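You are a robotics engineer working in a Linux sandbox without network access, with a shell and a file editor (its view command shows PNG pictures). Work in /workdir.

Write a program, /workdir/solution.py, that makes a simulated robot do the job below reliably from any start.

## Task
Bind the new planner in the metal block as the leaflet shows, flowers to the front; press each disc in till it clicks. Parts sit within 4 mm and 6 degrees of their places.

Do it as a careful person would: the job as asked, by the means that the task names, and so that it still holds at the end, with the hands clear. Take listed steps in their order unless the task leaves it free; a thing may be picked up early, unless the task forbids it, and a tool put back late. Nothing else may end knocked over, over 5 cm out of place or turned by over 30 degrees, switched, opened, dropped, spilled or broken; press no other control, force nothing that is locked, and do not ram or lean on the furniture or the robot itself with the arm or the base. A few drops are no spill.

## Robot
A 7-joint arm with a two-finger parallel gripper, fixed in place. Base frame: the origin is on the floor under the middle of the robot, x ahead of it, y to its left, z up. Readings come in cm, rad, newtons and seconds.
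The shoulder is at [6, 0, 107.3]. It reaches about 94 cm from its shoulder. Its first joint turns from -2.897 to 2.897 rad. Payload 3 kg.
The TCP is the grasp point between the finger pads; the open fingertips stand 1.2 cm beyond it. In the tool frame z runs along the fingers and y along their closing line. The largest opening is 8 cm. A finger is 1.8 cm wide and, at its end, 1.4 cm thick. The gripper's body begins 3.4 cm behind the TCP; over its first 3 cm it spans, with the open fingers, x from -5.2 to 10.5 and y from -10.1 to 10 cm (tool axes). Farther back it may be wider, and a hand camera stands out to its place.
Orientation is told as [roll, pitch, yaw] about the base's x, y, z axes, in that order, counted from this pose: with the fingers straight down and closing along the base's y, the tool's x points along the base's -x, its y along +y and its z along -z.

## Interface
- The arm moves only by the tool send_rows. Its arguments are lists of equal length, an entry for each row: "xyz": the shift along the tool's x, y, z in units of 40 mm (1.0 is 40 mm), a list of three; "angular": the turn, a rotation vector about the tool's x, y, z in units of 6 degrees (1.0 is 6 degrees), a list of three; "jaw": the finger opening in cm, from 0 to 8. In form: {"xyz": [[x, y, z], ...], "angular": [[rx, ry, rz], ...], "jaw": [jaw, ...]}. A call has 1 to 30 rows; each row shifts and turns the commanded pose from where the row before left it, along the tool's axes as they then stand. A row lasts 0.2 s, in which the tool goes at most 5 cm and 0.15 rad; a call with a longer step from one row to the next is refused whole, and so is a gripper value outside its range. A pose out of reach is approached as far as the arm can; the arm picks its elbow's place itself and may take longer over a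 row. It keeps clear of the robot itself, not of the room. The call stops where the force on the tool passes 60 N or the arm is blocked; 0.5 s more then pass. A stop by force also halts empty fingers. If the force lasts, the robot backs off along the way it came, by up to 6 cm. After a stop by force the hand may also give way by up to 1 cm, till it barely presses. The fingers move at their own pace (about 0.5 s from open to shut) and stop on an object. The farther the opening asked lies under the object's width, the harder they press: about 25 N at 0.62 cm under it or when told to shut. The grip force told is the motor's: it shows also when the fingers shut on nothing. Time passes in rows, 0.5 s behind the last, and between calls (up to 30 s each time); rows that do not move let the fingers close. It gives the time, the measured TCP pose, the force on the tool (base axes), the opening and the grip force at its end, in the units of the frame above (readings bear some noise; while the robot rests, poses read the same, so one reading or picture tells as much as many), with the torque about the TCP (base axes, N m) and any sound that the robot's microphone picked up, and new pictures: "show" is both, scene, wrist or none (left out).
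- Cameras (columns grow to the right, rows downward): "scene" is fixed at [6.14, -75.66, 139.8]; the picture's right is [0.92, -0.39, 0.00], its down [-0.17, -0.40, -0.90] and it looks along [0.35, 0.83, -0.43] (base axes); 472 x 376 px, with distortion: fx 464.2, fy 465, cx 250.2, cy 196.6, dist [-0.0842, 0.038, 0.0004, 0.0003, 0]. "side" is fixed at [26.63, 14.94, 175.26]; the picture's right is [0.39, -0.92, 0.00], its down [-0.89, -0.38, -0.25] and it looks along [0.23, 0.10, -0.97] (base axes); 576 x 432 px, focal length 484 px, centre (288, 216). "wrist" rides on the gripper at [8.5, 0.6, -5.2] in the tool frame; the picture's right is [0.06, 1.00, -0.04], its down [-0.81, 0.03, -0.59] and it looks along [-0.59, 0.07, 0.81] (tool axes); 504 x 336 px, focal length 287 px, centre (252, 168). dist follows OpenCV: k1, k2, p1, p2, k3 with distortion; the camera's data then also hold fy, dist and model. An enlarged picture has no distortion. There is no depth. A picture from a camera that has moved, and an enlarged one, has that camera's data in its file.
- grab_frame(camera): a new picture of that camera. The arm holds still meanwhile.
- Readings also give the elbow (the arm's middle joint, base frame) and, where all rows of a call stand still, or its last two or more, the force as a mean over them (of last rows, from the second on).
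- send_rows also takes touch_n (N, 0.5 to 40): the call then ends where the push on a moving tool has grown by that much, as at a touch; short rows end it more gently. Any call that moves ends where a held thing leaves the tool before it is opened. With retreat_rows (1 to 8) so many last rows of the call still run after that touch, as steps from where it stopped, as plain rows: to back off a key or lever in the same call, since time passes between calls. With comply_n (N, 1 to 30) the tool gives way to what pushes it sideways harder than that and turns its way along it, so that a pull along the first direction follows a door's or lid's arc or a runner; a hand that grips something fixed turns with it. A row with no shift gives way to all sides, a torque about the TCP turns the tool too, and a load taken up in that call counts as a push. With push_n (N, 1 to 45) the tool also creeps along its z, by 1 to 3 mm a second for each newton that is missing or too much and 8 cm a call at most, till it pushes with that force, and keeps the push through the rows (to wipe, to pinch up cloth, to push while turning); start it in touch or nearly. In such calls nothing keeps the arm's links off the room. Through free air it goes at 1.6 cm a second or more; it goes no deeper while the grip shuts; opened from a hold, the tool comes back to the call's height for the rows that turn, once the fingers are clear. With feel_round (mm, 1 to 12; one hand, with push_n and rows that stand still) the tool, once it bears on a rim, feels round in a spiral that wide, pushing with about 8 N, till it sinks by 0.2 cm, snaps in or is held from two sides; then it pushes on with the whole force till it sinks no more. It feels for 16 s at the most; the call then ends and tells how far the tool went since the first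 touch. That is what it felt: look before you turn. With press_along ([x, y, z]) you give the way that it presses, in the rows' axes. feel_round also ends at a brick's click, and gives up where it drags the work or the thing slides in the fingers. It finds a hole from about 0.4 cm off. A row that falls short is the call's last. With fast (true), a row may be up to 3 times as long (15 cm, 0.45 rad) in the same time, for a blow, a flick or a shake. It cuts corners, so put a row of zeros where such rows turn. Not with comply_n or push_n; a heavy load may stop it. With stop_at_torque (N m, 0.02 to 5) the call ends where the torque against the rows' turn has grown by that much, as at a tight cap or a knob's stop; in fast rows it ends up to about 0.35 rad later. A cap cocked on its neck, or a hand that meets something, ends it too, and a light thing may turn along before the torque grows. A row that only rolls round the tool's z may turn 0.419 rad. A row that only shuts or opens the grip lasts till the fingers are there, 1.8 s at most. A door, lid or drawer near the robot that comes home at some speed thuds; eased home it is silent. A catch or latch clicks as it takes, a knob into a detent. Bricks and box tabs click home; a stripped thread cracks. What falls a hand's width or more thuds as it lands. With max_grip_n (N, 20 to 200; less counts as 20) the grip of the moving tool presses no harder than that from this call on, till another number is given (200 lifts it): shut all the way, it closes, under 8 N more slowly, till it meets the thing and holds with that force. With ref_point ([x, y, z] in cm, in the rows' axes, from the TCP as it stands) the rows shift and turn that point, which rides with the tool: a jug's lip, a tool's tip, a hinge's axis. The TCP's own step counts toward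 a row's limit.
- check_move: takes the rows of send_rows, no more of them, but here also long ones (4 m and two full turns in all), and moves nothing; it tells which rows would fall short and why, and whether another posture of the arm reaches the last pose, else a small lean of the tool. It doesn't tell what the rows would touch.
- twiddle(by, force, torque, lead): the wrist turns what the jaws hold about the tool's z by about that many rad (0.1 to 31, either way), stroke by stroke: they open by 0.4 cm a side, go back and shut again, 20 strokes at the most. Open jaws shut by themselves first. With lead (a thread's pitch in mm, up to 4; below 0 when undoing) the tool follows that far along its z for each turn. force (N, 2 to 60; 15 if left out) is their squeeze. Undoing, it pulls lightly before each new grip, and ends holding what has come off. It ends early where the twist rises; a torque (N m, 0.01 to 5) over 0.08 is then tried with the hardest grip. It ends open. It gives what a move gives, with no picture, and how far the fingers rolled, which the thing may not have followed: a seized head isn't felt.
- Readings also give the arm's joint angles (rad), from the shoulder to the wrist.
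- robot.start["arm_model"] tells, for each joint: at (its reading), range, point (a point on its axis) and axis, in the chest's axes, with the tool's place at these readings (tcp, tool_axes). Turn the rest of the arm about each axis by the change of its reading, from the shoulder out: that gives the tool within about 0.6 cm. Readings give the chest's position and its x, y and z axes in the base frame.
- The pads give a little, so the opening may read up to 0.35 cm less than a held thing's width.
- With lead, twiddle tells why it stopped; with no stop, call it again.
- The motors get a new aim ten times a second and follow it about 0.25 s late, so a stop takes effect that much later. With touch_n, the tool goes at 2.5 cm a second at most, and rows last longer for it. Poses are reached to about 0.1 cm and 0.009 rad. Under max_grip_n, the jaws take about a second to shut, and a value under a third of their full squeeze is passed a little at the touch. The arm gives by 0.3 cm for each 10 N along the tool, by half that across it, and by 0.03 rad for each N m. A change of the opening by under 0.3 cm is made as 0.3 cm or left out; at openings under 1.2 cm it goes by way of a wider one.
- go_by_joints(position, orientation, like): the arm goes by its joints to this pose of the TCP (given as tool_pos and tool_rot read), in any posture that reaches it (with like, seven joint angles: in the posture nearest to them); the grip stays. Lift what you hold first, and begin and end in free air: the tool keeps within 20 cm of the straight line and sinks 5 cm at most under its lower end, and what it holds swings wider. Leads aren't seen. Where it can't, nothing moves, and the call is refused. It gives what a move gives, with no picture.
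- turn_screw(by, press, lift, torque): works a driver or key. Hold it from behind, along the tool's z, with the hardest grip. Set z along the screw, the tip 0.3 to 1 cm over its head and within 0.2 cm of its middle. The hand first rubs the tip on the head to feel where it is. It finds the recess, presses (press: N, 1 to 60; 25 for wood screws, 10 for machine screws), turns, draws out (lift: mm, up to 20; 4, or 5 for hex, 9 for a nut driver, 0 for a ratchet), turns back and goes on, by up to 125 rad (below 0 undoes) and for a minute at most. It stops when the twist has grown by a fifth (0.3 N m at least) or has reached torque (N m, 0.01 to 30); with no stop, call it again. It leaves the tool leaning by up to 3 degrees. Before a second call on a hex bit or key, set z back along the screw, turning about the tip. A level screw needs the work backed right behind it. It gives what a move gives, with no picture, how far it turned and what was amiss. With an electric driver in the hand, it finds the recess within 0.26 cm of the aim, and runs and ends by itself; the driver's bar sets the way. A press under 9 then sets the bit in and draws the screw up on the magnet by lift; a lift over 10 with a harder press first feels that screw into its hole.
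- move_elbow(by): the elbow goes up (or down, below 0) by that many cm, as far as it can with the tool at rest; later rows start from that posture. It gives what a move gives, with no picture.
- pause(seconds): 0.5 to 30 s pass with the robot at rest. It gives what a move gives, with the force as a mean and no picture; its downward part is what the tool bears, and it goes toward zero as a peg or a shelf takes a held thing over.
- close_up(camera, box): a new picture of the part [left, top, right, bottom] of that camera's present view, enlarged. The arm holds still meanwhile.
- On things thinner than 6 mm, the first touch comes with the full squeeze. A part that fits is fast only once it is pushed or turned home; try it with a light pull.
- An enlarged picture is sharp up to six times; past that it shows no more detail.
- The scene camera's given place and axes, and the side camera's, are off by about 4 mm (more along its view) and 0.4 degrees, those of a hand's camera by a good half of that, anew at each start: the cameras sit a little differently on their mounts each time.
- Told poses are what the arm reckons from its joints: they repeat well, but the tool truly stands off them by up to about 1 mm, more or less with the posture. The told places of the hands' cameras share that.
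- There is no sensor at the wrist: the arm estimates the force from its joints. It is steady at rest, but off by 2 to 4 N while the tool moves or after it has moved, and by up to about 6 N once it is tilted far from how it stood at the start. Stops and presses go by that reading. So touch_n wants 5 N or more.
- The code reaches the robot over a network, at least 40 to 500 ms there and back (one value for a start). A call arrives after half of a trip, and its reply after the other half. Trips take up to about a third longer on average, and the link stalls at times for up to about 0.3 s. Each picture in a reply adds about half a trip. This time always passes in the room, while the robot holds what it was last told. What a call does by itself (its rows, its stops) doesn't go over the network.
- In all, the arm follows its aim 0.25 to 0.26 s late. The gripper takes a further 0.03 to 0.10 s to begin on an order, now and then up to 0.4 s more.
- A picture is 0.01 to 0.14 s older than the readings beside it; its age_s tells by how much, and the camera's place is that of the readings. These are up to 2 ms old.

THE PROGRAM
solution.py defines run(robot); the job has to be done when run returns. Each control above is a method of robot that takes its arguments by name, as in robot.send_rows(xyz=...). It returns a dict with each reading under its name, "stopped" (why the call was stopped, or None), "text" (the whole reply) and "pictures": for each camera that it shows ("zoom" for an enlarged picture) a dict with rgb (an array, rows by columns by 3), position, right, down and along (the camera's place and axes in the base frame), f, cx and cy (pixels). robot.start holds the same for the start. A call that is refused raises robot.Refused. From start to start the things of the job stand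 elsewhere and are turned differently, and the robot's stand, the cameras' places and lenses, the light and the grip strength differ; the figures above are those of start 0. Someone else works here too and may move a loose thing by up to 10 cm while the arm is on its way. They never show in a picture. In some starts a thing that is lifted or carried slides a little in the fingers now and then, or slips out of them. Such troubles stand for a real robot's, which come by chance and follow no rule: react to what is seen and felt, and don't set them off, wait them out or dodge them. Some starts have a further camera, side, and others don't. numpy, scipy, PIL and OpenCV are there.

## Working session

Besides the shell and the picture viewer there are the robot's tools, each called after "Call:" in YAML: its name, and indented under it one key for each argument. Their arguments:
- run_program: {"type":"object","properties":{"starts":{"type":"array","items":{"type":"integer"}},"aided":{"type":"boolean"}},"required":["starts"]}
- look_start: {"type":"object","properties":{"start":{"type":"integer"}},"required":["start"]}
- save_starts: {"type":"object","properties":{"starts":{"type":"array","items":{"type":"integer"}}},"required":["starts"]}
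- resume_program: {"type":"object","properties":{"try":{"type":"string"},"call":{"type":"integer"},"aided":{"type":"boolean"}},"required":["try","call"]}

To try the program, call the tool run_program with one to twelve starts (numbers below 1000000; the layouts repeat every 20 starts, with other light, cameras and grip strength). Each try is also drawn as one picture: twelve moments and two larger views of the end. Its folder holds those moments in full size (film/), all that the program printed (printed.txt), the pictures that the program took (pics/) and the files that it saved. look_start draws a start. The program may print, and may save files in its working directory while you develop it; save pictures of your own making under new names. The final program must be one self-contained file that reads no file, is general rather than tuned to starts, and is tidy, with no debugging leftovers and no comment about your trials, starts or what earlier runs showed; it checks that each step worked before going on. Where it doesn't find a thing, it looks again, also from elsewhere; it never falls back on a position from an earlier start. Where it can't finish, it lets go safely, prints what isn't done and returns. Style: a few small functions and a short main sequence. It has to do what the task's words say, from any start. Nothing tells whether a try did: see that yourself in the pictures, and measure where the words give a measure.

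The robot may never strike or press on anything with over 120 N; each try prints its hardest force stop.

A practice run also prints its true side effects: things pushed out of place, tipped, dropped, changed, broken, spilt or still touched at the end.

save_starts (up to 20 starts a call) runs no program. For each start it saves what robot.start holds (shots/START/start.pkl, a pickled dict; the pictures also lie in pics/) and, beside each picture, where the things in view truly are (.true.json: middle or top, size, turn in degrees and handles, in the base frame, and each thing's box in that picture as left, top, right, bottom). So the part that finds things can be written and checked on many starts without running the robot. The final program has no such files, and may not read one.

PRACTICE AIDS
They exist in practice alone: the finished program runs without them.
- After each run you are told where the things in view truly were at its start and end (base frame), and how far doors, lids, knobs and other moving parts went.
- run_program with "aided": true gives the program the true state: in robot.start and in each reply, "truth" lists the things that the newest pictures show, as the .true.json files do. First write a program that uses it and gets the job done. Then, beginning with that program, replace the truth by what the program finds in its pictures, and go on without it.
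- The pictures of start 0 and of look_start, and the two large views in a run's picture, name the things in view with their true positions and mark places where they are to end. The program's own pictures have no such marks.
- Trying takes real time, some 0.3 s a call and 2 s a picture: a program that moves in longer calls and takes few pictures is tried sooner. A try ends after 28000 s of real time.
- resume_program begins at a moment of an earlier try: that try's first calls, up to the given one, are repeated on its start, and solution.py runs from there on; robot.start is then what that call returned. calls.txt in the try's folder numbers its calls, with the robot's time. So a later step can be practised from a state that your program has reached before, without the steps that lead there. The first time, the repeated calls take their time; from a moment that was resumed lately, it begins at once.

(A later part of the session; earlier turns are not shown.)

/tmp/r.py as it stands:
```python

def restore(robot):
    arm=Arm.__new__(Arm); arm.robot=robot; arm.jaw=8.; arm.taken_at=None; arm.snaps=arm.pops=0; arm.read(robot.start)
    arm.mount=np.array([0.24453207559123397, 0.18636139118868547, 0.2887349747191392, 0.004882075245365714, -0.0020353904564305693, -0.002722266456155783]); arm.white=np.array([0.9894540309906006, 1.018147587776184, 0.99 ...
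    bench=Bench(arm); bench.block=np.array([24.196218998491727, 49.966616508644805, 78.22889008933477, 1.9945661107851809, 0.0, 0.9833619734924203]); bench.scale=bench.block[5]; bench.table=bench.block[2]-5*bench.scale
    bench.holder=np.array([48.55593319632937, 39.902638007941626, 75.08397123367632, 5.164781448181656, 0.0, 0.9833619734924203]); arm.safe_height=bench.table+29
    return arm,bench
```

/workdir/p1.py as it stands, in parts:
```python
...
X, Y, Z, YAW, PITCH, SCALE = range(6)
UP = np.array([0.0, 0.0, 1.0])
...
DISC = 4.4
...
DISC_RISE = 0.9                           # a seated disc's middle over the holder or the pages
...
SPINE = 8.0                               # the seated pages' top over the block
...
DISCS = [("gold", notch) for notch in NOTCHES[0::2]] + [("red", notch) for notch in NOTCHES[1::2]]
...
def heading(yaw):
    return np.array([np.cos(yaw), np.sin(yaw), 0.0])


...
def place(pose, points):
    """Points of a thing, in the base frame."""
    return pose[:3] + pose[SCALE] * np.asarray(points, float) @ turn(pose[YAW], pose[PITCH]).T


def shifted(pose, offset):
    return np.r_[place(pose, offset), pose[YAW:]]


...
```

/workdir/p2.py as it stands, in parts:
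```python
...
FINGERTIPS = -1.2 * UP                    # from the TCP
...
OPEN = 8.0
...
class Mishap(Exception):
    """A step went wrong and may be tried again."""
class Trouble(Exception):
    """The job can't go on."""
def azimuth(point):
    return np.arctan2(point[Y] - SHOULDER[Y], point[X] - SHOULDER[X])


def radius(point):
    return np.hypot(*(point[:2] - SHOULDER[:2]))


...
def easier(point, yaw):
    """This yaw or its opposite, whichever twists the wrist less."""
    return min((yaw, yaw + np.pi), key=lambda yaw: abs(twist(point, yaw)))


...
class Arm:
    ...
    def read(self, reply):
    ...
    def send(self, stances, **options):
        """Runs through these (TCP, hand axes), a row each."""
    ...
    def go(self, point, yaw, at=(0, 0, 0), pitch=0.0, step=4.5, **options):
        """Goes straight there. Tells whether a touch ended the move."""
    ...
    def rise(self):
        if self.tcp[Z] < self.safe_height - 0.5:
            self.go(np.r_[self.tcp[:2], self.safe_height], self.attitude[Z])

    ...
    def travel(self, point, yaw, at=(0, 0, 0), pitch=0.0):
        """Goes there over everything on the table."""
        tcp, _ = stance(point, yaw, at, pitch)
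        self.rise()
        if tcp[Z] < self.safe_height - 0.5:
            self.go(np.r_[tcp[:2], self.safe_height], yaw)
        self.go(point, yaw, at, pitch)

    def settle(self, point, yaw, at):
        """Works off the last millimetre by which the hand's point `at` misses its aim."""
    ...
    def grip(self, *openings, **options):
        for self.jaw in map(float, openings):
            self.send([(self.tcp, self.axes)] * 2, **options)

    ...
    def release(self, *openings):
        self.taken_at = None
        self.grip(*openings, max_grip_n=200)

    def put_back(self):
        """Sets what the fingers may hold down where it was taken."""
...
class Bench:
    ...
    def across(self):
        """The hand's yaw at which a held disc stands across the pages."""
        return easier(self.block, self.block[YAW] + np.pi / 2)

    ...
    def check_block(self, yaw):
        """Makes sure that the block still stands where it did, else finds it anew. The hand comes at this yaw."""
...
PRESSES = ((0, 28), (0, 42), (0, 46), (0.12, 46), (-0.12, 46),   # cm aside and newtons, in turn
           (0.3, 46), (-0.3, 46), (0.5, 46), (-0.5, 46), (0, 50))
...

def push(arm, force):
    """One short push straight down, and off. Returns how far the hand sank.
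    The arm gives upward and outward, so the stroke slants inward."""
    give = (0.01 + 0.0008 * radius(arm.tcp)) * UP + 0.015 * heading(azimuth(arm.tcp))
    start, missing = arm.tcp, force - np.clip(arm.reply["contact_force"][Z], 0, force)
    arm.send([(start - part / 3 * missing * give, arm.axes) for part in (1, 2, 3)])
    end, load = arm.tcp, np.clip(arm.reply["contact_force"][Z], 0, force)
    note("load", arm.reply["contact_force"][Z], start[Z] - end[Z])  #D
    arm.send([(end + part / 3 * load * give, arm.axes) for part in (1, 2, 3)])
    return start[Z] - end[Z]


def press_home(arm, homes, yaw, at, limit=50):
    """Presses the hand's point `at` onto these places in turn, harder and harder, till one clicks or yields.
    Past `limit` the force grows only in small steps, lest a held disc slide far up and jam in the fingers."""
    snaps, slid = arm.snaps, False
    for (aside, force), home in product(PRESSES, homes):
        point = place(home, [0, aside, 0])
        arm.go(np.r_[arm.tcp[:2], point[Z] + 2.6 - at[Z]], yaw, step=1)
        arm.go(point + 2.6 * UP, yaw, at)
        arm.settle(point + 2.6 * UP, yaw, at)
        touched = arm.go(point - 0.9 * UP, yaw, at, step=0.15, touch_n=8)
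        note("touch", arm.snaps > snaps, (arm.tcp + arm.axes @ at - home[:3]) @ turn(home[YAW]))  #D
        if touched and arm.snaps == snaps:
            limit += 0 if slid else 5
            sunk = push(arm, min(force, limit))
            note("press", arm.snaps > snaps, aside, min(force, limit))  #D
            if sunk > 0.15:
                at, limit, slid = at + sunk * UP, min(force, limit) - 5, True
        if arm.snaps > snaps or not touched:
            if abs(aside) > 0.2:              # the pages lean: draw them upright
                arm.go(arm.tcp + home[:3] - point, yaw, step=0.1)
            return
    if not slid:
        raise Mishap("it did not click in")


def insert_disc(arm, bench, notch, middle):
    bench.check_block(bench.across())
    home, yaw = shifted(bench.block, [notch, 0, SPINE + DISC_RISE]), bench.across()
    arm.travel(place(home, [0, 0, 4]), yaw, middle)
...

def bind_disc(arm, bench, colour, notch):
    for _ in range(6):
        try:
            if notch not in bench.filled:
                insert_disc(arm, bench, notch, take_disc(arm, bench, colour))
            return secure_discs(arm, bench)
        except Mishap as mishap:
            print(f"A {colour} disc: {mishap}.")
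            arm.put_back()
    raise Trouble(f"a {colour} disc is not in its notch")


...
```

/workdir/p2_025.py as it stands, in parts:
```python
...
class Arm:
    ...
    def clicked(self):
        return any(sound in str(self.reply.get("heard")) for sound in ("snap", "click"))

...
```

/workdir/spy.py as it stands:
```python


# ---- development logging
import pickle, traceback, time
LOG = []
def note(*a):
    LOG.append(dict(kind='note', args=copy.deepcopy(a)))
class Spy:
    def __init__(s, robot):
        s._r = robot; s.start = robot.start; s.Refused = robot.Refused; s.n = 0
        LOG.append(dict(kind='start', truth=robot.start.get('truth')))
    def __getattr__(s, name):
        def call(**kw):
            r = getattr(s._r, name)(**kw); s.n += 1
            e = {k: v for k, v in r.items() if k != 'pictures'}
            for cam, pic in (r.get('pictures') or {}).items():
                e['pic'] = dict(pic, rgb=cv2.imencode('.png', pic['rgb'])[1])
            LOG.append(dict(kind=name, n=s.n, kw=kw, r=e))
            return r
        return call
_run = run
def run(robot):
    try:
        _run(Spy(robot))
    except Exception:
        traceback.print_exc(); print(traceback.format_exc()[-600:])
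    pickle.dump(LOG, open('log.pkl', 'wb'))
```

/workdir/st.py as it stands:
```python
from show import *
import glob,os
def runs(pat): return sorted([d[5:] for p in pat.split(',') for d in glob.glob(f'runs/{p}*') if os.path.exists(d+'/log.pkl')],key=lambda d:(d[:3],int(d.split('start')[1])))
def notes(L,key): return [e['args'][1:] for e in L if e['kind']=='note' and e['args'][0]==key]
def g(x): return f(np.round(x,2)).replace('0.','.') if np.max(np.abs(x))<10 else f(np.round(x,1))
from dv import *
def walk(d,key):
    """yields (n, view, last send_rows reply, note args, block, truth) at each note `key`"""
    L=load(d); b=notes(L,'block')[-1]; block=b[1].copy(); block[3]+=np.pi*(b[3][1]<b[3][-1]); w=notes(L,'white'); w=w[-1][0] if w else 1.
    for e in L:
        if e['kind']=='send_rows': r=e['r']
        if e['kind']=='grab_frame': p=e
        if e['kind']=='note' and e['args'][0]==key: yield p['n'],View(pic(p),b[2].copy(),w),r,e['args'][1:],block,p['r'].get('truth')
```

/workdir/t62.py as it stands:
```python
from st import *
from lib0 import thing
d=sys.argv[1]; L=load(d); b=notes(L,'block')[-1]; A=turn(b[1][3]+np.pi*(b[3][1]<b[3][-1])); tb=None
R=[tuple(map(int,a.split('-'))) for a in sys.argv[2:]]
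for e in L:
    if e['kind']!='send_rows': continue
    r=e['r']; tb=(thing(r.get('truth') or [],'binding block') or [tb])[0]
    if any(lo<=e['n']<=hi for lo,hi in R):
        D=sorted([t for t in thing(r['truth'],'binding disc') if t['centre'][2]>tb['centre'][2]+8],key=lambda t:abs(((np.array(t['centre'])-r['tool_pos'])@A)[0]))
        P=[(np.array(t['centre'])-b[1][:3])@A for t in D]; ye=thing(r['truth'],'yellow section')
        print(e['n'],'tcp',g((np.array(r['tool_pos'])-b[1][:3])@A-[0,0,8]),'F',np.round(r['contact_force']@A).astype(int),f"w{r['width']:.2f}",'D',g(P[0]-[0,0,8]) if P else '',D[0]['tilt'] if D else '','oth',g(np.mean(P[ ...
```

Call:
run_program:
  starts: [343,330,323,157,333,259,338,325,130,334,341]
  aided: true

```text
start 343: the program ran to its end; ended at 848 s after 418 calls; force stops 0; side effects: none; picture: runs/056_start343/film.png
truly, at the start (base frame, cm): binding block middle [30.1, 75.0, 76.0], turned 173.0 degrees; front cover middle [-0.9, 67.6, 80.2], turned 0.0 degrees; pink section middle [-0.9, 71.6, 79.9], turned 0.0 degrees; yellow section middle [-0.8, 75.5, 79.9], turned 0.0 degrees; blue section middle [-1.0, 59.9, 79.9], turned 180.0 degrees; back cover middle [-0.9, 63.7, 80.2], turned 0.0 degrees; binding disc middle [35.4, 52.8, 76.2], turned 176.0 degrees; binding disc middle [41.4, 52.4, 76.2], turned 176.0 degrees; binding disc middle [38.4, 52.6, 76.2], turned 176.0 degrees; binding disc middle [50.4, 51.8, 76.2], turned 176.0 degrees; binding disc middle [47.4, 52.0, 76.2], turned -2.0 degrees; binding disc middle [44.4, 52.2, 76.2], turned -4.0 degrees; binding disc middle [53.4, 51.6, 76.2], turned -4.0 degrees; disc rack middle [44.4, 52.2, 74.5], turned -4.0 degrees
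truly, at the end (base frame, cm): binding block middle [30.1, 75.0, 76.0], turned 173.0 degrees; front cover middle [30.3, 76.5, 80.2], turned 173.0 degrees; pink section middle [30.2, 75.8, 80.6], turned -7.0 degrees; yellow section middle [30.1, 75.0, 80.6], turned -7.0 degrees; blue section middle [30.0, 74.3, 80.6], turned 173.0 degrees; back cover middle [29.9, 73.4, 80.2], turned -7.0 degrees; binding disc middle [22.8, 75.9, 87.1], turned 173.0 degrees; binding disc middle [25.2, 75.6, 87.1], turned 173.0 degrees; binding disc middle [27.7, 75.3, 87.1], turned 173.0 degrees; binding disc middle [35.0, 74.3, 87.1], turned 173.0 degrees; binding disc middle [32.6, 74.7, 87.1], turned -7.0 degrees; binding disc middle [30.1, 75.0, 87.1], turned -7.0 degrees; binding disc middle [37.5, 74.0, 87.1], turned -7.0 degrees; leaflet middle [33.5, 99.8, 87.8], turned 5.0 degrees; disc rack middle [44.4, 52.2, 74.5], turned -4.0 degrees; page rack middle [-0.9, 67.7, 75.3], turned 0.0 degrees

start 330: the program ran to its end; ended at 675 s after 448 calls; force stops 0; side effects: none; picture: runs/056_start330/film.png
truly, at the start (base frame, cm): binding block middle [50.9, 48.6, 77.0], turned 7.0 degrees; front cover middle [36.7, 68.9, 81.5], turned -59.0 degrees; pink section middle [44.0, 73.3, 81.1], turned 121.0 degrees; yellow section middle [40.4, 71.1, 81.1], turned -59.0 degrees; blue section middle [29.6, 64.7, 81.1], turned -59.0 degrees; back cover middle [33.2, 66.9, 81.5], turned -59.0 degrees; binding disc middle [69.2, 45.4, 77.2], turned -69.0 degrees; binding disc middle [73.8, 33.3, 77.2], turned -69.0 degrees; binding disc middle [70.3, 42.3, 77.2], turned -69.0 degrees; binding disc middle [75.0, 30.2, 77.2], turned -69.0 degrees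; binding disc middle [71.5, 39.3, 77.2], turned -69.0 degrees; binding disc middle [76.1, 27.2, 77.2], turned -70.0 degrees; binding disc middle [72.7, 36.3, 77.2], turned -69.0 degrees; disc rack middle [72.8, 36.3, 75.3], turned -69.0 degrees
truly, at the end (base frame, cm): binding block middle [50.9, 48.6, 77.0], turned 7.0 degrees; front cover middle [51.1, 47.0, 81.5], turned 7.0 degrees; pink section middle [51.0, 47.7, 81.9], turned 7.0 degrees; yellow section middle [50.9, 48.5, 81.9], turned -173.0 degrees; blue section middle [50.8, 49.4, 81.9], turned -173.0 degrees; back cover middle [50.7, 50.3, 81.5], turned -173.0 degrees; binding disc middle [58.8, 49.5, 88.9], turned 7.0 degrees; binding disc middle [56.2, 49.2, 88.9], turned 7.0 degrees; binding disc middle [53.5, 48.9, 88.9], turned 7.0 degrees; binding disc middle [50.9, 48.5, 88.9], turned 7.0 degrees; binding disc middle [48.3, 48.2, 88.9], turned 7.0 degrees; binding disc middle [45.6, 47.9, 88.9], turned 7.0 degrees; binding disc middle [43.0, 47.6, 88.9], turned 7.0 degrees; page rack middle [36.4, 68.8, 76.2], turned -60.0 degrees; leaflet middle [72.4, 72.8, 86.9], turned -56.0 degrees

start 323: the program ran to its end; ended at 669 s after 435 calls; force stops 0; side effects: none; picture: runs/056_start323/film.png
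truly, at the start (base frame, cm): binding block middle [30.0, 75.0, 76.0], turned 173.0 degrees; front cover middle [-0.9, 67.6, 80.2], turned 0.0 degrees; pink section middle [-0.9, 71.6, 79.9], turned 0.0 degrees; yellow section middle [-0.9, 75.5, 79.9], turned 0.0 degrees; blue section middle [-1.0, 59.9, 79.9], turned 180.0 degrees; back cover middle [-1.0, 63.7, 80.2], turned 0.0 degrees; binding disc middle [35.4, 52.8, 76.2], turned 176.0 degrees; binding disc middle [41.4, 52.4, 76.2], turned 176.0 degrees; binding disc middle [38.4, 52.6, 76.2], turned 176.0 degrees; binding disc middle [50.4, 51.8, 76.2], turned 176.0 degrees; binding disc middle [47.4, 52.0, 76.2], turned -2.0 degrees; binding disc middle [44.4, 52.2, 76.2], turned -4.0 degrees; binding disc middle [53.4, 51.6, 76.2], turned -4.0 degrees; page rack middle [-0.9, 67.7, 75.3], turned 0.0 degrees
truly, at the end (base frame, cm): binding block middle [30.0, 75.0, 76.0], turned 173.0 degrees; front cover middle [30.2, 76.6, 80.2], turned 173.0 degrees; pink section middle [30.1, 75.9, 80.6], turned -7.0 degrees; yellow section middle [30.0, 75.0, 80.6], turned -7.0 degrees; blue section middle [29.9, 74.3, 80.6], turned 173.0 degrees; back cover middle [29.8, 73.5, 80.2], turned -7.0 degrees; binding disc middle [22.6, 76.0, 87.1], turned 173.0 degrees; binding disc middle [25.1, 75.6, 87.1], turned 173.0 degrees; binding disc middle [27.5, 75.3, 87.1], turned 173.0 degrees; binding disc middle [34.9, 74.4, 87.1], turned 173.0 degrees; binding disc middle [32.4, 74.7, 87.1], turned -7.0 degrees; binding disc middle [30.0, 75.0, 87.1], turned -7.0 degrees; binding disc middle [37.3, 74.1, 87.1], turned -7.0 degrees; leaflet middle [33.4, 99.9, 87.8], turned 5.0 degrees; disc rack middle [44.4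, 52.2, 74.5], turned -4.0 degrees; page rack middle [-0.9, 67.5, 75.3], turned 0.0 degrees

start 157: the program ran to its end; ended at 751 s after 476 calls; force stops 0; side effects: none; picture: runs/056_start157/film.png
truly, at the start (base frame, cm): binding block middle [17.8, 56.1, 77.3], turned 38.0 degrees; front cover middle [2.2, 69.1, 81.7], turned -18.0 degrees; pink section middle [1.0, 65.3, 81.3], turned 162.0 degrees; yellow section middle [4.7, 76.9, 81.3], turned -18.0 degrees; blue section middle [5.9, 80.8, 81.3], turned -18.0 degrees; back cover middle [3.4, 72.9, 81.7], turned -18.0 degrees; binding disc middle [31.3, 47.1, 77.5], turned -34.0 degrees; binding disc middle [39.2, 41.8, 77.5], turned -34.0 degrees; binding disc middle [33.9, 45.3, 77.5], turned -34.0 degrees; binding disc middle [44.4, 38.3, 77.5], turned -34.0 degrees; binding disc middle [36.5, 43.6, 77.5], turned -35.0 degrees; binding disc middle [47.0, 36.6, 77.5], turned -34.0 degrees; binding disc middle [41.8, 40.1, 77.5], turned -34.0 degrees; disc rack middle [39.2, 42.0, 75.7], turned -34.0 degrees
truly, at the end (base frame, cm): binding block middle [17.8, 56.0, 77.3], turned 38.0 degrees; front cover middle [18.8, 54.7, 81.7], turned 38.0 degrees; pink section middle [18.3, 55.4, 82.0], turned 38.0 degrees; yellow section middle [17.8, 56.0, 82.0], turned -142.0 degrees; blue section middle [17.3, 56.7, 82.0], turned -142.0 degrees; back cover middle [16.8, 57.3, 81.7], turned -142.0 degrees; binding disc middle [23.9, 60.8, 88.9], turned 38.0 degrees; binding disc middle [21.9, 59.2, 88.9], turned 38.0 degrees; binding disc middle [19.9, 57.6, 88.9], turned 38.0 degrees; binding disc middle [17.8, 56.0, 88.9], turned 38.0 degrees; binding disc middle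 [15.8, 54.4, 88.9], turned 38.0 degrees; binding disc middle [13.8, 52.8, 88.9], turned 39.0 degrees; binding disc middle [11.8, 51.2, 88.9], turned 39.0 degrees; page rack middle [3.3, 72.5, 76.5], turned -18.0 degrees; leaflet middle [35.8, 87.1, 87.4], turned -27.0 degrees

start 333: the program ran to its end; ended at 646 s after 430 calls; force stops 0; side effects: none; picture: runs/056_start333/film.png
truly, at the start (base frame, cm): binding block middle [73.4, 21.4, 76.6], turned 105.0 degrees; front cover middle [66.2, 48.3, 80.6], turned -85.0 degrees; pink section middle [69.9, 48.7, 80.3], turned -85.0 degrees; yellow section middle [58.8, 47.7, 80.3], turned 95.0 degrees; blue section middle [73.6, 49.0, 80.3], turned -85.0 degrees; back cover middle [62.4, 48.0, 80.6], turned -85.0 degrees; binding disc middle [72.7, -5.5, 76.8], turned 134.0 degrees; binding disc middle [68.7, -1.4, 76.8], turned 134.0 degrees; binding disc middle [64.7, 2.7, 76.8], turned 134.0 degrees; binding disc middle [62.7, 4.8, 76.8], turned 134.0 degrees; binding disc middle [66.7, 0.7, 76.8], turned 134.0 degrees; binding disc middle [74.7, -7.6, 76.8], turned 134.0 degrees; binding disc middle [70.7, -3.5, 76.8], turned -47.0 degrees
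truly, at the end (base frame, cm): binding block middle [73.4, 21.4, 76.6], turned 105.0 degrees; front cover middle [74.9, 21.8, 80.6], turned 105.0 degrees; pink section middle [74.2, 21.6, 81.0], turned -75.0 degrees; yellow section middle [73.4, 21.4, 81.0], turned 105.0 degrees; blue section middle [72.7, 21.2, 81.0], turned -75.0 degrees; back cover middle [72.0, 21.0, 80.6], turned -75.0 degrees; binding disc middle [75.3, 14.6, 87.2], turned 106.0 degrees; binding disc middle [73.4, 21.4, 87.2], turned 105.0 degrees; binding disc middle [71.5, 28.2, 87.2], turned 106.0 degrees; binding disc middle [72.1, 25.9, 87.2], turned 106.0 degrees; binding disc middle [72.8, 23.7, 87.2], turned 105.0 degrees; binding disc middle [74.7, 16.8, 87.2], turned 106.0 degrees; binding disc middle [74.0, 19.1, 87.2], turned -75.0 degrees; leaflet middle [94.3, 34.5, 86.6], turned -72.0 degrees; disc rack middle [68.8, -1.5, 75.2], turned -46.0 degrees; page rack middle [65.8, 48.5, 75.9], turned -85.0 degrees

start 259: the program ran to its end; ended at 848 s after 504 calls; force stops 0; side effects: none; picture: runs/056_start259/film.png
truly, at the start (base frame, cm): binding block middle [24.2, 49.9, 75.8], turned 114.0 degrees; front cover middle [8.3, 71.5, 80.0], turned -55.0 degrees; pink section middle [14.9, 76.1, 79.7], turned 125.0 degrees; yellow section middle [1.9, 67.1, 79.7], turned 125.0 degrees; blue section middle [11.6, 73.8, 79.7], turned 125.0 degrees; back cover middle [5.1, 69.2, 80.0], turned -55.0 degrees; binding disc middle [49.8, 37.1, 76.0], turned -64.0 degrees; binding disc middle [44.4, 48.1, 76.0], turned -64.0 degrees; binding disc middle [51.1, 34.3, 76.0], turned -64.0 degrees; binding disc middle [52.5, 31.6, 76.0], turned 116.0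 degrees; binding disc middle [47.1, 42.6, 76.0], turned 116.0 degrees; binding disc middle [45.8, 45.3, 76.0], turned -64.0 degrees; binding disc middle [48.4, 39.8, 76.0], turned 116.0 degrees; disc rack middle [48.4, 39.8, 74.2], turned -64.0 degrees
truly, at the end (base frame, cm): binding block middle [24.2, 49.9, 75.8], turned 114.0 degrees; front cover middle [25.6, 50.6, 80.0], turned 114.0 degrees; pink section middle [24.9, 50.3, 80.4], turned 114.0 degrees; yellow section middle [24.1, 50.0, 80.4], turned 114.0 degrees; blue section middle [23.4, 49.6, 80.4], turned 114.0 degrees; back cover middle [22.8, 49.3, 80.0], turned -66.0 degrees; binding disc middle [25.2, 47.7, 87.0], turned 115.0 degrees; binding disc middle [22.1, 54.6, 87.0], turned 114.0 degrees; binding disc middle [27.3, 43.1, 87.0], turned 115.0 degrees; binding disc middle [26.3, 45.4, 87.0], turned -65.0 degrees; binding disc middle [21.1, 56.9, 87.0], turned -65.0 degrees; binding disc middle [24.2, 50.0, 87.0], turned 115.0 degrees; binding disc middle [23.2, 52.3, 87.0], turned -65.0 degrees; page rack middle [8.3, 71.5, 75.0], turned -55.0 degrees
The blue section: it slipped from the fingers.

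start 338: the program ran to its end; ended at 709 s after 461 calls; force stops 0; side effects: none; picture: runs/056_start338/film.png
truly, at the start (base frame, cm): binding block middle [35.7, 44.1, 77.4], turned 46.0 degrees; front cover middle [23.9, 74.0, 81.9], turned -51.0 degrees; pink section middle [27.3, 76.7, 81.5], turned -51.0 degrees; yellow section middle [17.5, 68.8, 81.5], turned 129.0 degrees; blue section middle [30.5, 79.4, 81.5], turned -51.0 degrees; back cover middle [20.7, 71.3, 81.9], turned -51.0 degrees; binding disc middle [48.5, 25.0, 77.6], turned -55.0 degrees; binding disc middle [56.1, 14.4, 77.6], turned -55.0 degrees; binding disc middle [50.4, 22.4, 77.6], turned -55.0 degrees; binding disc middle [58.0, 11.8, 77.6], turned -55.0 degrees; binding disc middle [52.3, 19.7, 77.6], turned -55.0 degrees; binding disc middle [59.9, 9.1, 77.6], turned -55.0 degrees; binding disc middle [54.2, 17.1, 77.6], turned -55.0 degrees
truly, at the end (base frame, cm): binding block middle [35.7, 44.1, 77.4], turned 46.0 degrees; front cover middle [37.0, 42.9, 81.9], turned 46.0 degrees; pink section middle [36.4, 43.5, 82.3], turned -134.0 degrees; yellow section middle [35.7, 44.1, 82.3], turned 46.0 degrees; blue section middle [35.2, 44.7, 82.3], turned -134.0 degrees; back cover middle [34.5, 45.3, 81.9], turned -134.0 degrees; binding disc middle [41.3, 49.9, 89.4], turned 46.0 degrees; binding disc middle [39.4, 48.0, 89.4], turned 46.0 degrees; binding disc middle [37.6, 46.1, 89.4], turned 46.0 degrees; binding disc middle [35.7, 44.1, 89.4], turned 47.0 degrees; binding disc middle [33.9, 42.2, 89.4], turned 46.0 degrees; binding disc middle [32.1, 40.3, 89.4], turned 47.0 degrees; binding disc middle [30.2, 38.4, 89.4], turned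 46.0 degrees; page rack middle [23.8, 73.7, 76.5], turned -51.0 degrees

start 325: the program ran to its end; ended at 946 s after 556 calls; force stops 0; side effects: none; picture: runs/056_start325/film.png
truly, at the start (base frame, cm): binding block middle [33.1, 43.6, 75.6], turned 44.0 degrees; front cover middle [6.4, 63.6, 80.1], turned -60.0 degrees; pink section middle [17.2, 69.9, 79.8], turned 120.0 degrees; yellow section middle [2.7, 61.4, 79.8], turned 120.0 degrees; blue section middle [13.5, 67.8, 79.8], turned 120.0 degrees; back cover middle [10.0, 65.7, 80.1], turned -60.0 degrees; binding disc middle [42.8, 29.8, 75.8], turned -34.0 degrees; binding disc middle [53.6, 22.6, 75.8], turned -34.0 degrees; binding disc middle [45.5, 28.0, 75.8], turned -34.0 degrees; binding disc middle [56.3, 20.8, 75.8], turned -34.0 degrees; binding disc middle [48.2, 26.2, 75.8], turned -34.0 degrees; binding disc middle [59.0, 19.0, 75.8], turned -34.0 degrees; binding disc middle [50.9, 24.4, 75.8], turned -34.0 degrees; disc rack middle [50.8, 24.3, 74.0], turned -34.0 degrees; page rack middle [9.9, 65.6, 74.8], turned -60.0 degrees
truly, at the end (base frame, cm): binding block middle [33.1, 43.6, 75.6], turned 44.0 degrees; front cover middle [34.3, 42.4, 80.1], turned 44.0 degrees; pink section middle [33.7, 43.0, 80.5], turned 44.0 degrees; yellow section middle [33.1, 43.6, 80.5], turned 44.0 degrees; blue section middle [32.4, 44.3, 80.5], turned 44.0 degrees; back cover middle [31.9, 44.9, 80.1], turned -136.0 degrees; binding disc middle [35.0, 45.5, 87.6], turned 44.0 degrees; binding disc middle [36.9, 47.3, 87.6], turned 45.0 degrees; binding disc middle [38.8, 49.2, 87.6], turned 45.0 degrees; binding disc middle [33.1, 43.6, 87.6], turned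 44.0 degrees; binding disc middle [31.2, 41.8, 87.6], turned 44.0 degrees; binding disc middle [29.3, 39.9, 87.6], turned 44.0 degrees; binding disc middle [27.4, 38.1, 87.6], turned 44.0 degrees; page rack middle [10.0, 65.7, 74.8], turned -60.0 degrees; leaflet middle [46.3, 78.0, 87.3], turned -44.0 degrees
A gold disc: it slipped from the fingers.

start 130: the program ran to its end; ended at 781 s after 475 calls; force stops 0; side effects: none; picture: runs/056_start130/film.png
truly, at the start (base frame, cm): binding block middle [50.9, 48.6, 77.0], turned 7.0 degrees; front cover middle [36.7, 69.0, 81.5], turned -59.0 degrees; pink section middle [44.0, 73.3, 81.1], turned 121.0 degrees; yellow section middle [40.4, 71.1, 81.1], turned -59.0 degrees; blue section middle [29.6, 64.8, 81.1], turned -59.0 degrees; back cover middle [33.2, 66.9, 81.5], turned -59.0 degrees; binding disc middle [69.2, 45.4, 77.2], turned -69.0 degrees; binding disc middle [73.8, 33.3, 77.2], turned -69.0 degrees; binding disc middle [70.3, 42.4, 77.2], turned -69.0 degrees; binding disc middle [75.0, 30.3, 77.2], turned -69.0 degrees; binding disc middle [71.5, 39.3, 77.2], turned -69.0 degrees; binding disc middle [76.1, 27.2, 77.2], turned -70.0 degrees; binding disc middle [72.6, 36.3, 77.2], turned -69.0 degrees; page rack middle [36.8, 69.0, 76.2], turned -59.0 degrees
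truly, at the end (base frame, cm): binding block middle [50.9, 48.6, 77.0], turned 7.0 degrees; front cover middle [51.1, 47.0, 81.5], turned 7.0 degrees; pink section middle [51.0, 47.8, 81.9], turned 7.0 degrees; yellow section middle [50.9, 48.7, 81.9], turned -173.0 degrees; blue section middle [50.8, 49.5, 81.9], turned -173.0 degrees; back cover middle [50.7, 50.3, 81.5], turned -173.0 degrees; binding disc middle [58.8, 49.6, 88.9], turned 7.0 degrees; binding disc middle [56.1, 49.3, 88.9], turned 7.0 degrees; binding disc middle [53.5, 49.0, 88.9], turned 7.0 degrees; binding disc middle [50.9, 48.7, 88.9], turned 7.0 degrees; binding disc middle [48.2, 48.3, 88.9], turned 7.0 degrees; binding disc middle [45.6, 48.0, 88.9], turned 7.0 degrees; binding disc middle [43.0, 47.7, 88.9], turned 7.0 degrees; page rack middle [36.5, 68.8, 76.2], turned -60.0 degrees; leaflet middle [72.4, 72.9, 86.9], turned -56.0 degrees

start 334: the program ran to its end; ended at 1586 s after 865 calls; force stops 0; side effects: none; picture: runs/056_start334/film.png
truly, at the start (base frame, cm): binding block middle [32.3, 48.6, 76.2], turned -137.0 degrees; front cover middle [16.7, 69.1, 80.5], turned -62.0 degrees; pink section middle [23.8, 72.8, 80.1], turned 118.0 degrees; yellow section middle [9.8, 65.5, 80.1], turned 118.0 degrees; blue section middle [20.3, 71.0, 80.1], turned 118.0 degrees; back cover middle [13.2, 67.2, 80.5], turned -62.0 degrees; binding disc middle [44.5, 42.3, 76.4], turned 158.0 degrees; binding disc middle [55.8, 37.9, 76.4], turned -19.0 degrees; binding disc middle [47.3, 41.2, 76.4], turned 158.0 degrees; binding disc middle [58.7, 36.7, 76.4], turned 158.0 degrees; binding disc middle [50.2, 40.1, 76.4], turned 158.0 degrees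; binding disc middle [61.5, 35.6, 76.4], turned 158.0 degrees; binding disc middle [53.0, 39.0, 76.4], turned 158.0 degrees; page rack middle [16.8, 69.1, 75.4], turned -62.0 degrees
truly, at the end (base frame, cm): binding block middle [35.1, 46.2, 76.2], turned -124.0 degrees; front cover middle [33.9, 47.1, 80.5], turned -124.0 degrees; pink section middle [34.5, 46.7, 80.8], turned 56.0 degrees; yellow section middle [35.2, 46.2, 80.8], turned 56.0 degrees; blue section middle [35.9, 45.7, 80.8], turned 56.0 degrees; back cover middle [36.5, 45.3, 80.5], turned -124.0 degrees; binding disc middle [31.2, 39.8, 87.5], turned -124.0 degrees; binding disc middle [32.6, 41.9, 87.5], turned 56.0 degrees; binding disc middle [34.0, 43.9, 87.4], turned -125.0 degrees; binding disc middle [35.4, 46.1, 87.5], turned -124.0 degrees; binding disc middle [36.8, 48.1, 87.5], turned -124.0 degrees; binding disc middle [38.2, 50.2, 87.5], turned -124.0 degrees; binding disc middle [39.6, 52.3, 87.5], turned -124.0 degrees; page rack middle [16.8, 69.1, 75.4], turned -62.0 degrees; leaflet middle [57.0, 74.7, 87.9], turned -44.0 degrees; disc rack middle [53.0, 39.0, 74.7], turned -22.0 degrees
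Stopped: a disc did not click in. Not done: red disc.

start 341: the program ran to its end; ended at 682 s after 442 calls; force stops 0; side effects: none; picture: runs/056_start341/film.png
truly, at the start (base frame, cm): binding block middle [55.2, 35.2, 75.7], turned 113.0 degrees; front cover middle [30.8, 53.2, 79.8], turned -59.0 degrees; pink section middle [40.8, 59.2, 79.5], turned 121.0 degrees; yellow section middle [37.5, 57.2, 79.5], turned 121.0 degrees; blue section middle [27.7, 51.3, 79.5], turned 121.0 degrees; back cover middle [34.1, 55.2, 79.8], turned -59.0 degrees; binding disc middle [55.5, 1.4, 75.9], turned 104.0 degrees; binding disc middle [53.7, 7.1, 75.9], turned -75.0 degrees; binding disc middle [51.3, 15.7, 75.9], turned -75.0 degrees; binding disc middle [54.7, 4.3, 75.9], turned -73.0 degrees; binding disc middle [50.5, 18.5, 75.9], turned 106.0 degrees; binding disc middle [52.2, 12.8, 75.9], turned -75.0 degrees; binding disc middle [52.9, 10.0, 75.9], turned -75.0 degrees; disc rack middle [53.0, 10.0, 74.2], turned -75.0 degrees
truly, at the end (base frame, cm): binding block middle [55.2, 35.2, 75.7], turned 113.0 degrees; front cover middle [56.6, 35.8, 79.8], turned 113.0 degrees; pink section middle [56.0, 35.6, 80.1], turned 113.0 degrees; yellow section middle [55.2, 35.2, 80.1], turned 113.0 degrees; blue section middle [54.5, 34.9, 80.1], turned 113.0 degrees; back cover middle [53.9, 34.6, 79.8], turned -67.0 degrees; binding disc middle [58.1, 28.5, 86.6], turned 114.0 degrees; binding disc middle [55.2, 35.2, 86.6], turned -67.0 degrees; binding disc middle [54.2, 37.5, 86.6], turned -67.0 degrees; binding disc middle [57.1, 30.8, 86.6], turned -67.0 degrees; binding disc middle [52.3, 41.9, 86.6], turned 114.0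 degrees; binding disc middle [53.3, 39.7, 86.6], turned -67.0 degrees; binding disc middle [56.2, 33.0, 86.6], turned -67.0 degrees; leaflet middle [72.0, 56.6, 87.5], turned -55.0 degrees; disc rack middle [53.0, 10.0, 74.2], turned -74.0 degrees
A red disc: it slipped from the fingers.
```

```bash
cd /workdir && cp p1.py p1_056.py; cp p2.py p2_056.py; python3 t58.py 056 | cut -c1-420; python3 ev.py 056 | cut -c1-200
```

```text
056_start130 STOP@197  the held thing left the tool; the commanded pose is 
 278: <snap, pop> y.08/-.10 b-.04 | tips y.07/-.10 L27 y-.28/.08 <snap> L30
 320: <pop> y-.07/-.01 b.04 <snap> L28 <pop> | tips y-.29/.09 L28 y.08/-.06 L26 <snap> y.02/-.04 | tips y-.17/.06 <snap> L28
056_start157
 247: STOP@265  the held thing left the tool; the commanded pose is  y.04/-.08 b-.04 L27 y.12/-.00 b-.04 <snap> L42
 285: STOP@302  the held thing left the tool; the commanded pose is  y.16/-.05 b-.15 L29 y.10/.02 b-.05 <snap> L44
 323: STOP@340  the held thing left the tool; the commanded pose is  y.14/-.04 b-.01 L28 y.13/.16 b.00 <snap> L42
 359: STOP@376  the held thing left the tool; the commanded pose is  y.08/-.11 b-.13 L27 y.08/.01 b-.03 <snap> L41
 396: STOP@415  the held thing left the tool; the commanded pose is  y.22/-.02 b-.01 L27 y.22/.00 b.00 <snap> L41
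056_start259 STOP@83  the held thing left the tool; the commanded pose is 
056_start323
056_start325
 262: <thud> STOP@283 : the held thing left the tool; the commanded pose is <snap> y.03/.05 b.09
056_start330
056_start333
 334: STOP@351  the held thing left the tool; the commanded pose is  y-.02/.01 b.05 <snap> L27
056_start334
 383: y.06/-.07 b.15 <snap> L27 <pop, pop> | tips y-.29/.14 <snap> L28 | tips y-.08/.12 L32 y-.07/.13 L26 y-.07/.11 L29 y-.05/.11 L29 y1.09/-.08 L28 y-.10/.12 L31 y-.10/.16 L30 y.06/.15 L46 y-.07/.15 L46 y-.07/.13 L43 y-.05/.13 L45 y1.09/-.07 L42 y-.04/.15 L44 y-.03/.15 L43 y.06/.24 L48 y.07/.24 L49 y.01/.24 L50 y.09/.24 L49 y1.16/.06 L49 y-.10/.18 L50 y-.02/.20 L46 y-.08/.14 L50 y-.07/.15 L51 y-.07/.14 L49 y-.05/.16
056_start338 STOP@200  the held thing left the tool; the commanded pose is 
056_start341
 355: STOP@375  the held thing left the tool; the commanded pose is  <snap> y-.13/-.08 b.16
056_start343
056_start130  snap, pop@305 pop@350 pop@352
056_start259  blLEFT@83(t+2.4 z+4)
056_start325  ba-slide@51(t+8)[. -.5]t0 pi-slide@140(t+7)[. -.5]t0 goLEFT@283(t+7.1 z+24) thud@283
056_start333  go-slide@238(t+17)[-. .4] go-slide@270(t+16)[-. .4] go-slide@331(t+17)[-.1 .4] re-slide@394(t+17)[-. .3] re-slide@424(t+15)[. .4]
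056_start334  pop, pop@414 pop@611 MOVE@810 bindin[2.3 -2.7]
056_start341  go-slide@249(t+6)[-. -.4] reLEFT@375(t+2.3 z+3)
056_start343  go-slide@223(t+5)[. -.3]
```

```bash
cd /workdir && python3 t62.py 056_start334 410-415;  python3 t62.py 056_start130 304-306 349-353; python3 t62.py 048_start334 545-547; python3 t62.py 049_start343 395-397; python3 t62.py 028_start130 281-283 326-327 399-400
```

```text
410 tcp [4.96 -.1 5.41] F [ 1 -1  1] w0.35 D [5.02 -.15 3.41] 4 oth [-.14] ye ('[-.14]', 0) 
411 tcp [4.99 .03 5.41] F [0 1 0] w0.35 D [5.09 -.08 3.41] 3 oth [-.14] ye ('[-.14]', 0) 
412 tcp [4.92 .07 2.83] F [1 1 3] w0.35 D [5.02 -.01 .81] 3 oth [-.14] ye ('[-.14]', 0) 
413 tcp [4.99 .08 2.8] F [-1  0 27] w0.35 D [5.02 -.01 .81] 3 oth [-.08] ye ('[-.07]', 0) snap
414 tcp [4.93 .02 3.03] F [ 0  0 -1] w0.35 D [5.09 -.08 1.01] 3 oth [.07] ye ('[-.14]', 0) pop, pop
415 tcp [4.94 .02 3.01] F [ 0  0 -1] w0.92 D [5.1 -.36 .81] 10 oth [.07] ye ('[-.14]', 0) 
304 tcp [2.64 .08 6.] F [-1 -1  0] w0.36 D [2.65 .01 3.7] 4 oth [-.02] ye ('[-.06]', 0) 
305 tcp [2.7 .1 3.53] F [-1 -1  1] w0.36 D [2.65 .01 1.2] 3 oth [-.17] ye ('[.03]', 0) snap, pop
306 tcp [2.69 .01 3.52] F [0 0 0] w1.05 D [2.65 .01 1.2] 3 oth [-.17] ye ('[.03]', 0) 
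349 tcp [7.97 . 5.97] F [0 0 0] w0.36 D [7.98 -.04 3.7] 3 oth [-.01] ye ('[-.06]', 0) 
350 tcp [7.94 -.02 3.45] F [-1  0  1] w0.36 D [7.97 -.14 1.2] 3 oth [-.07] ye ('[-.06]', 0) pop
351 tcp [7.95 -.13 3.48] F [ 0 -2 28] w0.36 D [7.96 -.24 1.2] 4 oth [-.14] ye ('[-.06]', 0) snap
352 tcp [7.96 -. 3.52] F [-1 -1  0] w0.36 D [7.97 -.14 1.3] 3 oth [-.04] ye ('[.03]', 0) pop
353 tcp [7.99 -.04 3.56] F [-1 -1  0] w1.05 D [8.13 -.46 1.2] 12 oth [-.01] ye ('[.03]', 0) 
545 tcp [-.01 -.03 5.2] F [1 0 0] w0.35 D [.13 -. 3.3] 3 oth [-.13] ye ('[-.15]', 0) 
546 tcp [-.05 -.07 2.68] F [0 0 1] w0.35 D [.06 -.07 .8] 3 oth [-.05] ye ('[-.07]', 0) snap
547 tcp [.06 -.03 2.7] F [ 1  1 -1] w0.92 D [.07 -.36 .7] 11 oth [-.06] ye ('[-.07]', 0) pop
395 tcp [-.01 -. 5.21] F [ 1 -1  0] w0.39 D [.08 -.1 3.62] 4 oth [-.08] ye ('[-.1]', 0) 
396 tcp [.02 .02 2.56] F [1 0 1] w0.39 D [.08 -.1 .92] 4 oth [-.13] ye ('[-.1]', 0) snap
397 tcp [.01 .01 2.53] F [ 1 -1  0] w0.97 D [.12 -.4 .92] 11 oth [-.11] ye ('[-.1]', 0) pop
281 tcp [-2.64 .1 5.73] F [-1  0  0] w0.36 D [-2.6 -.06 3.71] 3 oth [-.11] ye ('[-.07]', 0) 
282 tcp [-2.63 .18 3.2] F [-1 -1  0] w0.36 D [-2.59 .04 1.21] 3 oth [-.52] ye ('[.03]', 0) pop
283 tcp [-2.63 .07 3.21] F [ 0 -2 29] w0.36 D [-2.61 -.16 1.21] 4 oth [-.42] ye ('[-.07]', 1) snap
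326 tcp [2.66 .03 5.6] F [ 0 -1 -2] w0.36 D [2.63 -.09 3.71] 3 oth [-.19] ye ('[-.07]', 1) 
327 tcp [2.7 . 3.11] F [ 0 -1  1] w0.36 D [2.73 -.1 1.21] 3 oth [-.18] ye ('[-.07]', 0) snap, pop
399 tcp [-5.26 .04 5.79] F [-1 -1  1] w0.36 D [-5.23 -.14 3.81] 3 oth [-.02] ye ('[.04]', 0) 
400 tcp [-5.27 .08 3.18] F [-2  0  1] w0.36 D [-5.23 -.14 1.21] 3 oth [-.] ye ('[.03]', 0) snap, pop
```

```bash
cd /workdir && cat > ed24.py <<'E'
s=open('p2_056.py').read()
a=s.index('def push(arm, force):'); b=s.index('def bind_disc(')
s=s[:a]+'''def push(arm, force):
    """One short push straight down, and nearly off again. Returns how far the hand sank.
    The arm gives upward and outward, so the stroke slants inward."""
    give = (0.01 + 0.0008 * radius(arm.tcp)) * UP + 0.015 * heading(azimuth(arm.tcp))
    start, missing = arm.tcp, force - np.clip(arm.reply["contact_force"][Z], 0, force)
    arm.send([(start - part / 3 * missing * give, arm.axes) for part in (1, 2, 3)])
    end, load = arm.tcp, np.clip(arm.reply["contact_force"][Z], 0, missing)
    note("load", arm.reply["contact_force"][Z], start[Z] - end[Z])  #D
    arm.send([(end + 0.3 * part * load * give, arm.axes) for part in (1, 2, 3)])
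    return start[Z] - end[Z]


def press(arm, point, yaw, at, force):
    """Sets the hand's point `at` down there, and pushes unless it has clicked. Returns how far the push sank."""
    snaps = arm.snaps
    arm.go(point + 2.6 * UP, yaw, at, step=1)
    arm.settle(point + 2.6 * UP, yaw, at)
    touched = arm.go(point - 0.9 * UP, yaw, at, step=0.15, touch_n=8)
    note("touch", arm.snaps > snaps, arm.tcp + arm.axes @ at - point)  #D
    return push(arm, force) if touched and arm.snaps == snaps else 0.0


def insert_disc(arm, bench, notch, middle):
    """Presses the held disc into its notch, harder and harder, till it clicks. Past the grip's own force
    the push grows only in small steps, lest the disc slide far up and jam in the fingers."""
    bench.check_block(bench.across())
    home, yaw = shifted(bench.block, [notch, 0, SPINE + DISC_RISE]), bench.across()
    arm.travel(place(home, [0, 0, 4]), yaw, middle)
    snaps, limit, slid = arm.snaps, arm.reply["grasp_force"], False
    for aside, force in PRESSES:
        point, limit = place(home, [0, aside, 0]), limit + (0 if slid else 5)
        sunk = press(arm, point, yaw, middle, min(force, limit))
        if arm.snaps > snaps:
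            break
        if sunk > 0.15:
            middle, limit, slid = middle + sunk * UP, min(force, limit) - 5, True
    if arm.snaps == snaps and not slid:
        raise Mishap("it did not click in")
    if abs(aside) > 0.2:                      # the pages lean: draw them upright
        arm.go(arm.tcp + home[:3] - point, yaw, step=0.1)
    arm.release(1.0)
    arm.go(place(home, [0, 0, 4]), yaw, FINGERTIPS, step=1)
    bench.filled.append(notch)


def centre_disc(arm, middle, yaw):
    """Rolls a loose disc slowly to this place, with one of the open fingers and then the other."""
    play = (OPEN / middle[SCALE] - DISC) / 2 - 0.05
    arm.jaw = OPEN
    arm.travel(place(middle, [0, 0, 3]), yaw, FINGERTIPS)
    for aside in (0, play, -play, 0):
        arm.go(place(middle, [0, aside, -0.4]), yaw, FINGERTIPS, step=0.15, touch_n=9)
    arm.go(place(middle, [0, 0, 3]), yaw, FINGERTIPS, step=1)


def secure_discs(arm, bench):
    """Presses with the shut fingertips on the last disc if it has not clicked in, or on each in turn if one
    was heard to come loose."""
    suspects = bench.filled[::-1] if arm.pops else bench.filled[-1:]
    for (aside, force), notch in product(PRESSES[1:7], suspects):
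        if arm.snaps - arm.pops < len(bench.filled):
            note("fingertips")  #D
            middle = shifted(bench.block, [notch, aside, SPINE + DISC_RISE])
            yaw = easier(middle, middle[YAW])
            centre_disc(arm, middle, yaw)
            arm.grip(0)
            press(arm, place(middle, [0, 0, DISC / 2]), yaw, FINGERTIPS, force)
            arm.rise()
    if arm.snaps - arm.pops < len(bench.filled):
        raise Trouble("a disc did not click in")


'''+s[b:]
open('p2.py','w').write(s)
E
python3 ed24.py; awk 'length>116' p2.py
cat > e19.py <<'E'

_press = press
def press(arm, point, yaw, at, force):
    if arm.reply["width"] > .2:
        if press.done: return 0
        press.done = True
        _press(arm, point, yaw, at, 22); return .16
    return _press(arm, point, yaw, at, force)
def _run(robot):
    arm,bench=restore(robot)
    note("block",1,bench.block,arm.mount,{-1:0,1:1})
    try:
        for colour,notch in DISCS:
            press.done = False
            note("DISC", colour, notch); bind_disc(arm,bench,colour,notch)
    except Trouble as t: print(t); arm.put_back()
    arm.rise()
E
cat p1.py p2.py spy.py /tmp/r.py e19.py > solution.py; python3 -c "import solution"
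```

```text
(no output)
```

Call:
resume_program:
  try: "036_start259"
  call: 197
  aided: true

```text
start 259: the program ran to its end; ended at 653 s after 158 calls; force stops 0; side effects: none; picture: runs/057_start259/film.png
truly, at the start (base frame, cm): binding block middle [24.2, 49.9, 75.8], turned 114.0 degrees; front cover middle [8.3, 71.5, 80.0], turned -55.0 degrees; pink section middle [14.9, 76.1, 79.7], turned 125.0 degrees; yellow section middle [1.9, 67.1, 79.7], turned 125.0 degrees; blue section middle [11.6, 73.8, 79.7], turned 125.0 degrees; back cover middle [5.1, 69.2, 80.0], turned -55.0 degrees; binding disc middle [49.8, 37.1, 76.0], turned -64.0 degrees; binding disc middle [44.4, 48.1, 76.0], turned -64.0 degrees; binding disc middle [51.1, 34.3, 76.0], turned -64.0 degrees; binding disc middle [52.5, 31.6, 76.0], turned 116.0 degrees; binding disc middle [47.1, 42.6, 76.0], turned 116.0 degrees; binding disc middle [45.8, 45.3, 76.0], turned -64.0 degrees; binding disc middle [48.4, 39.8, 76.0], turned 116.0 degrees; disc rack middle [48.4, 39.8, 74.2], turned -64.0 degrees
truly, at the end (base frame, cm): binding block middle [24.2, 49.9, 75.8], turned 114.0 degrees; front cover middle [25.7, 50.5, 80.0], turned 114.0 degrees; pink section middle [24.9, 50.2, 80.4], turned 114.0 degrees; yellow section middle [24.2, 49.9, 80.4], turned 114.0 degrees; blue section middle [23.5, 49.6, 80.4], turned 114.0 degrees; back cover middle [22.8, 49.2, 80.0], turned -66.0 degrees; binding disc middle [25.3, 47.4, 87.0], turned 114.0 degrees; binding disc middle [44.5, 48.2, 76.0], turned -64.0 degrees; binding disc middle [27.3, 43.0, 87.0], turned 114.0 degrees; binding disc middle [52.6, 31.6, 76.0], turned 116.0 degrees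; binding disc middle [47.2, 42.6, 76.0], turned 116.0 degrees; binding disc middle [45.9, 45.4, 76.0], turned -64.0 degrees; binding disc middle [48.6, 39.9, 76.0], turned 116.0 degrees; disc rack middle [48.4, 39.8, 74.2], turned -64.0 degrees; page rack middle [8.4, 71.6, 75.0], turned -55.0 degrees; leaflet middle [48.1, 74.6, 86.6], turned -64.0 degrees
a disc did not click in
```

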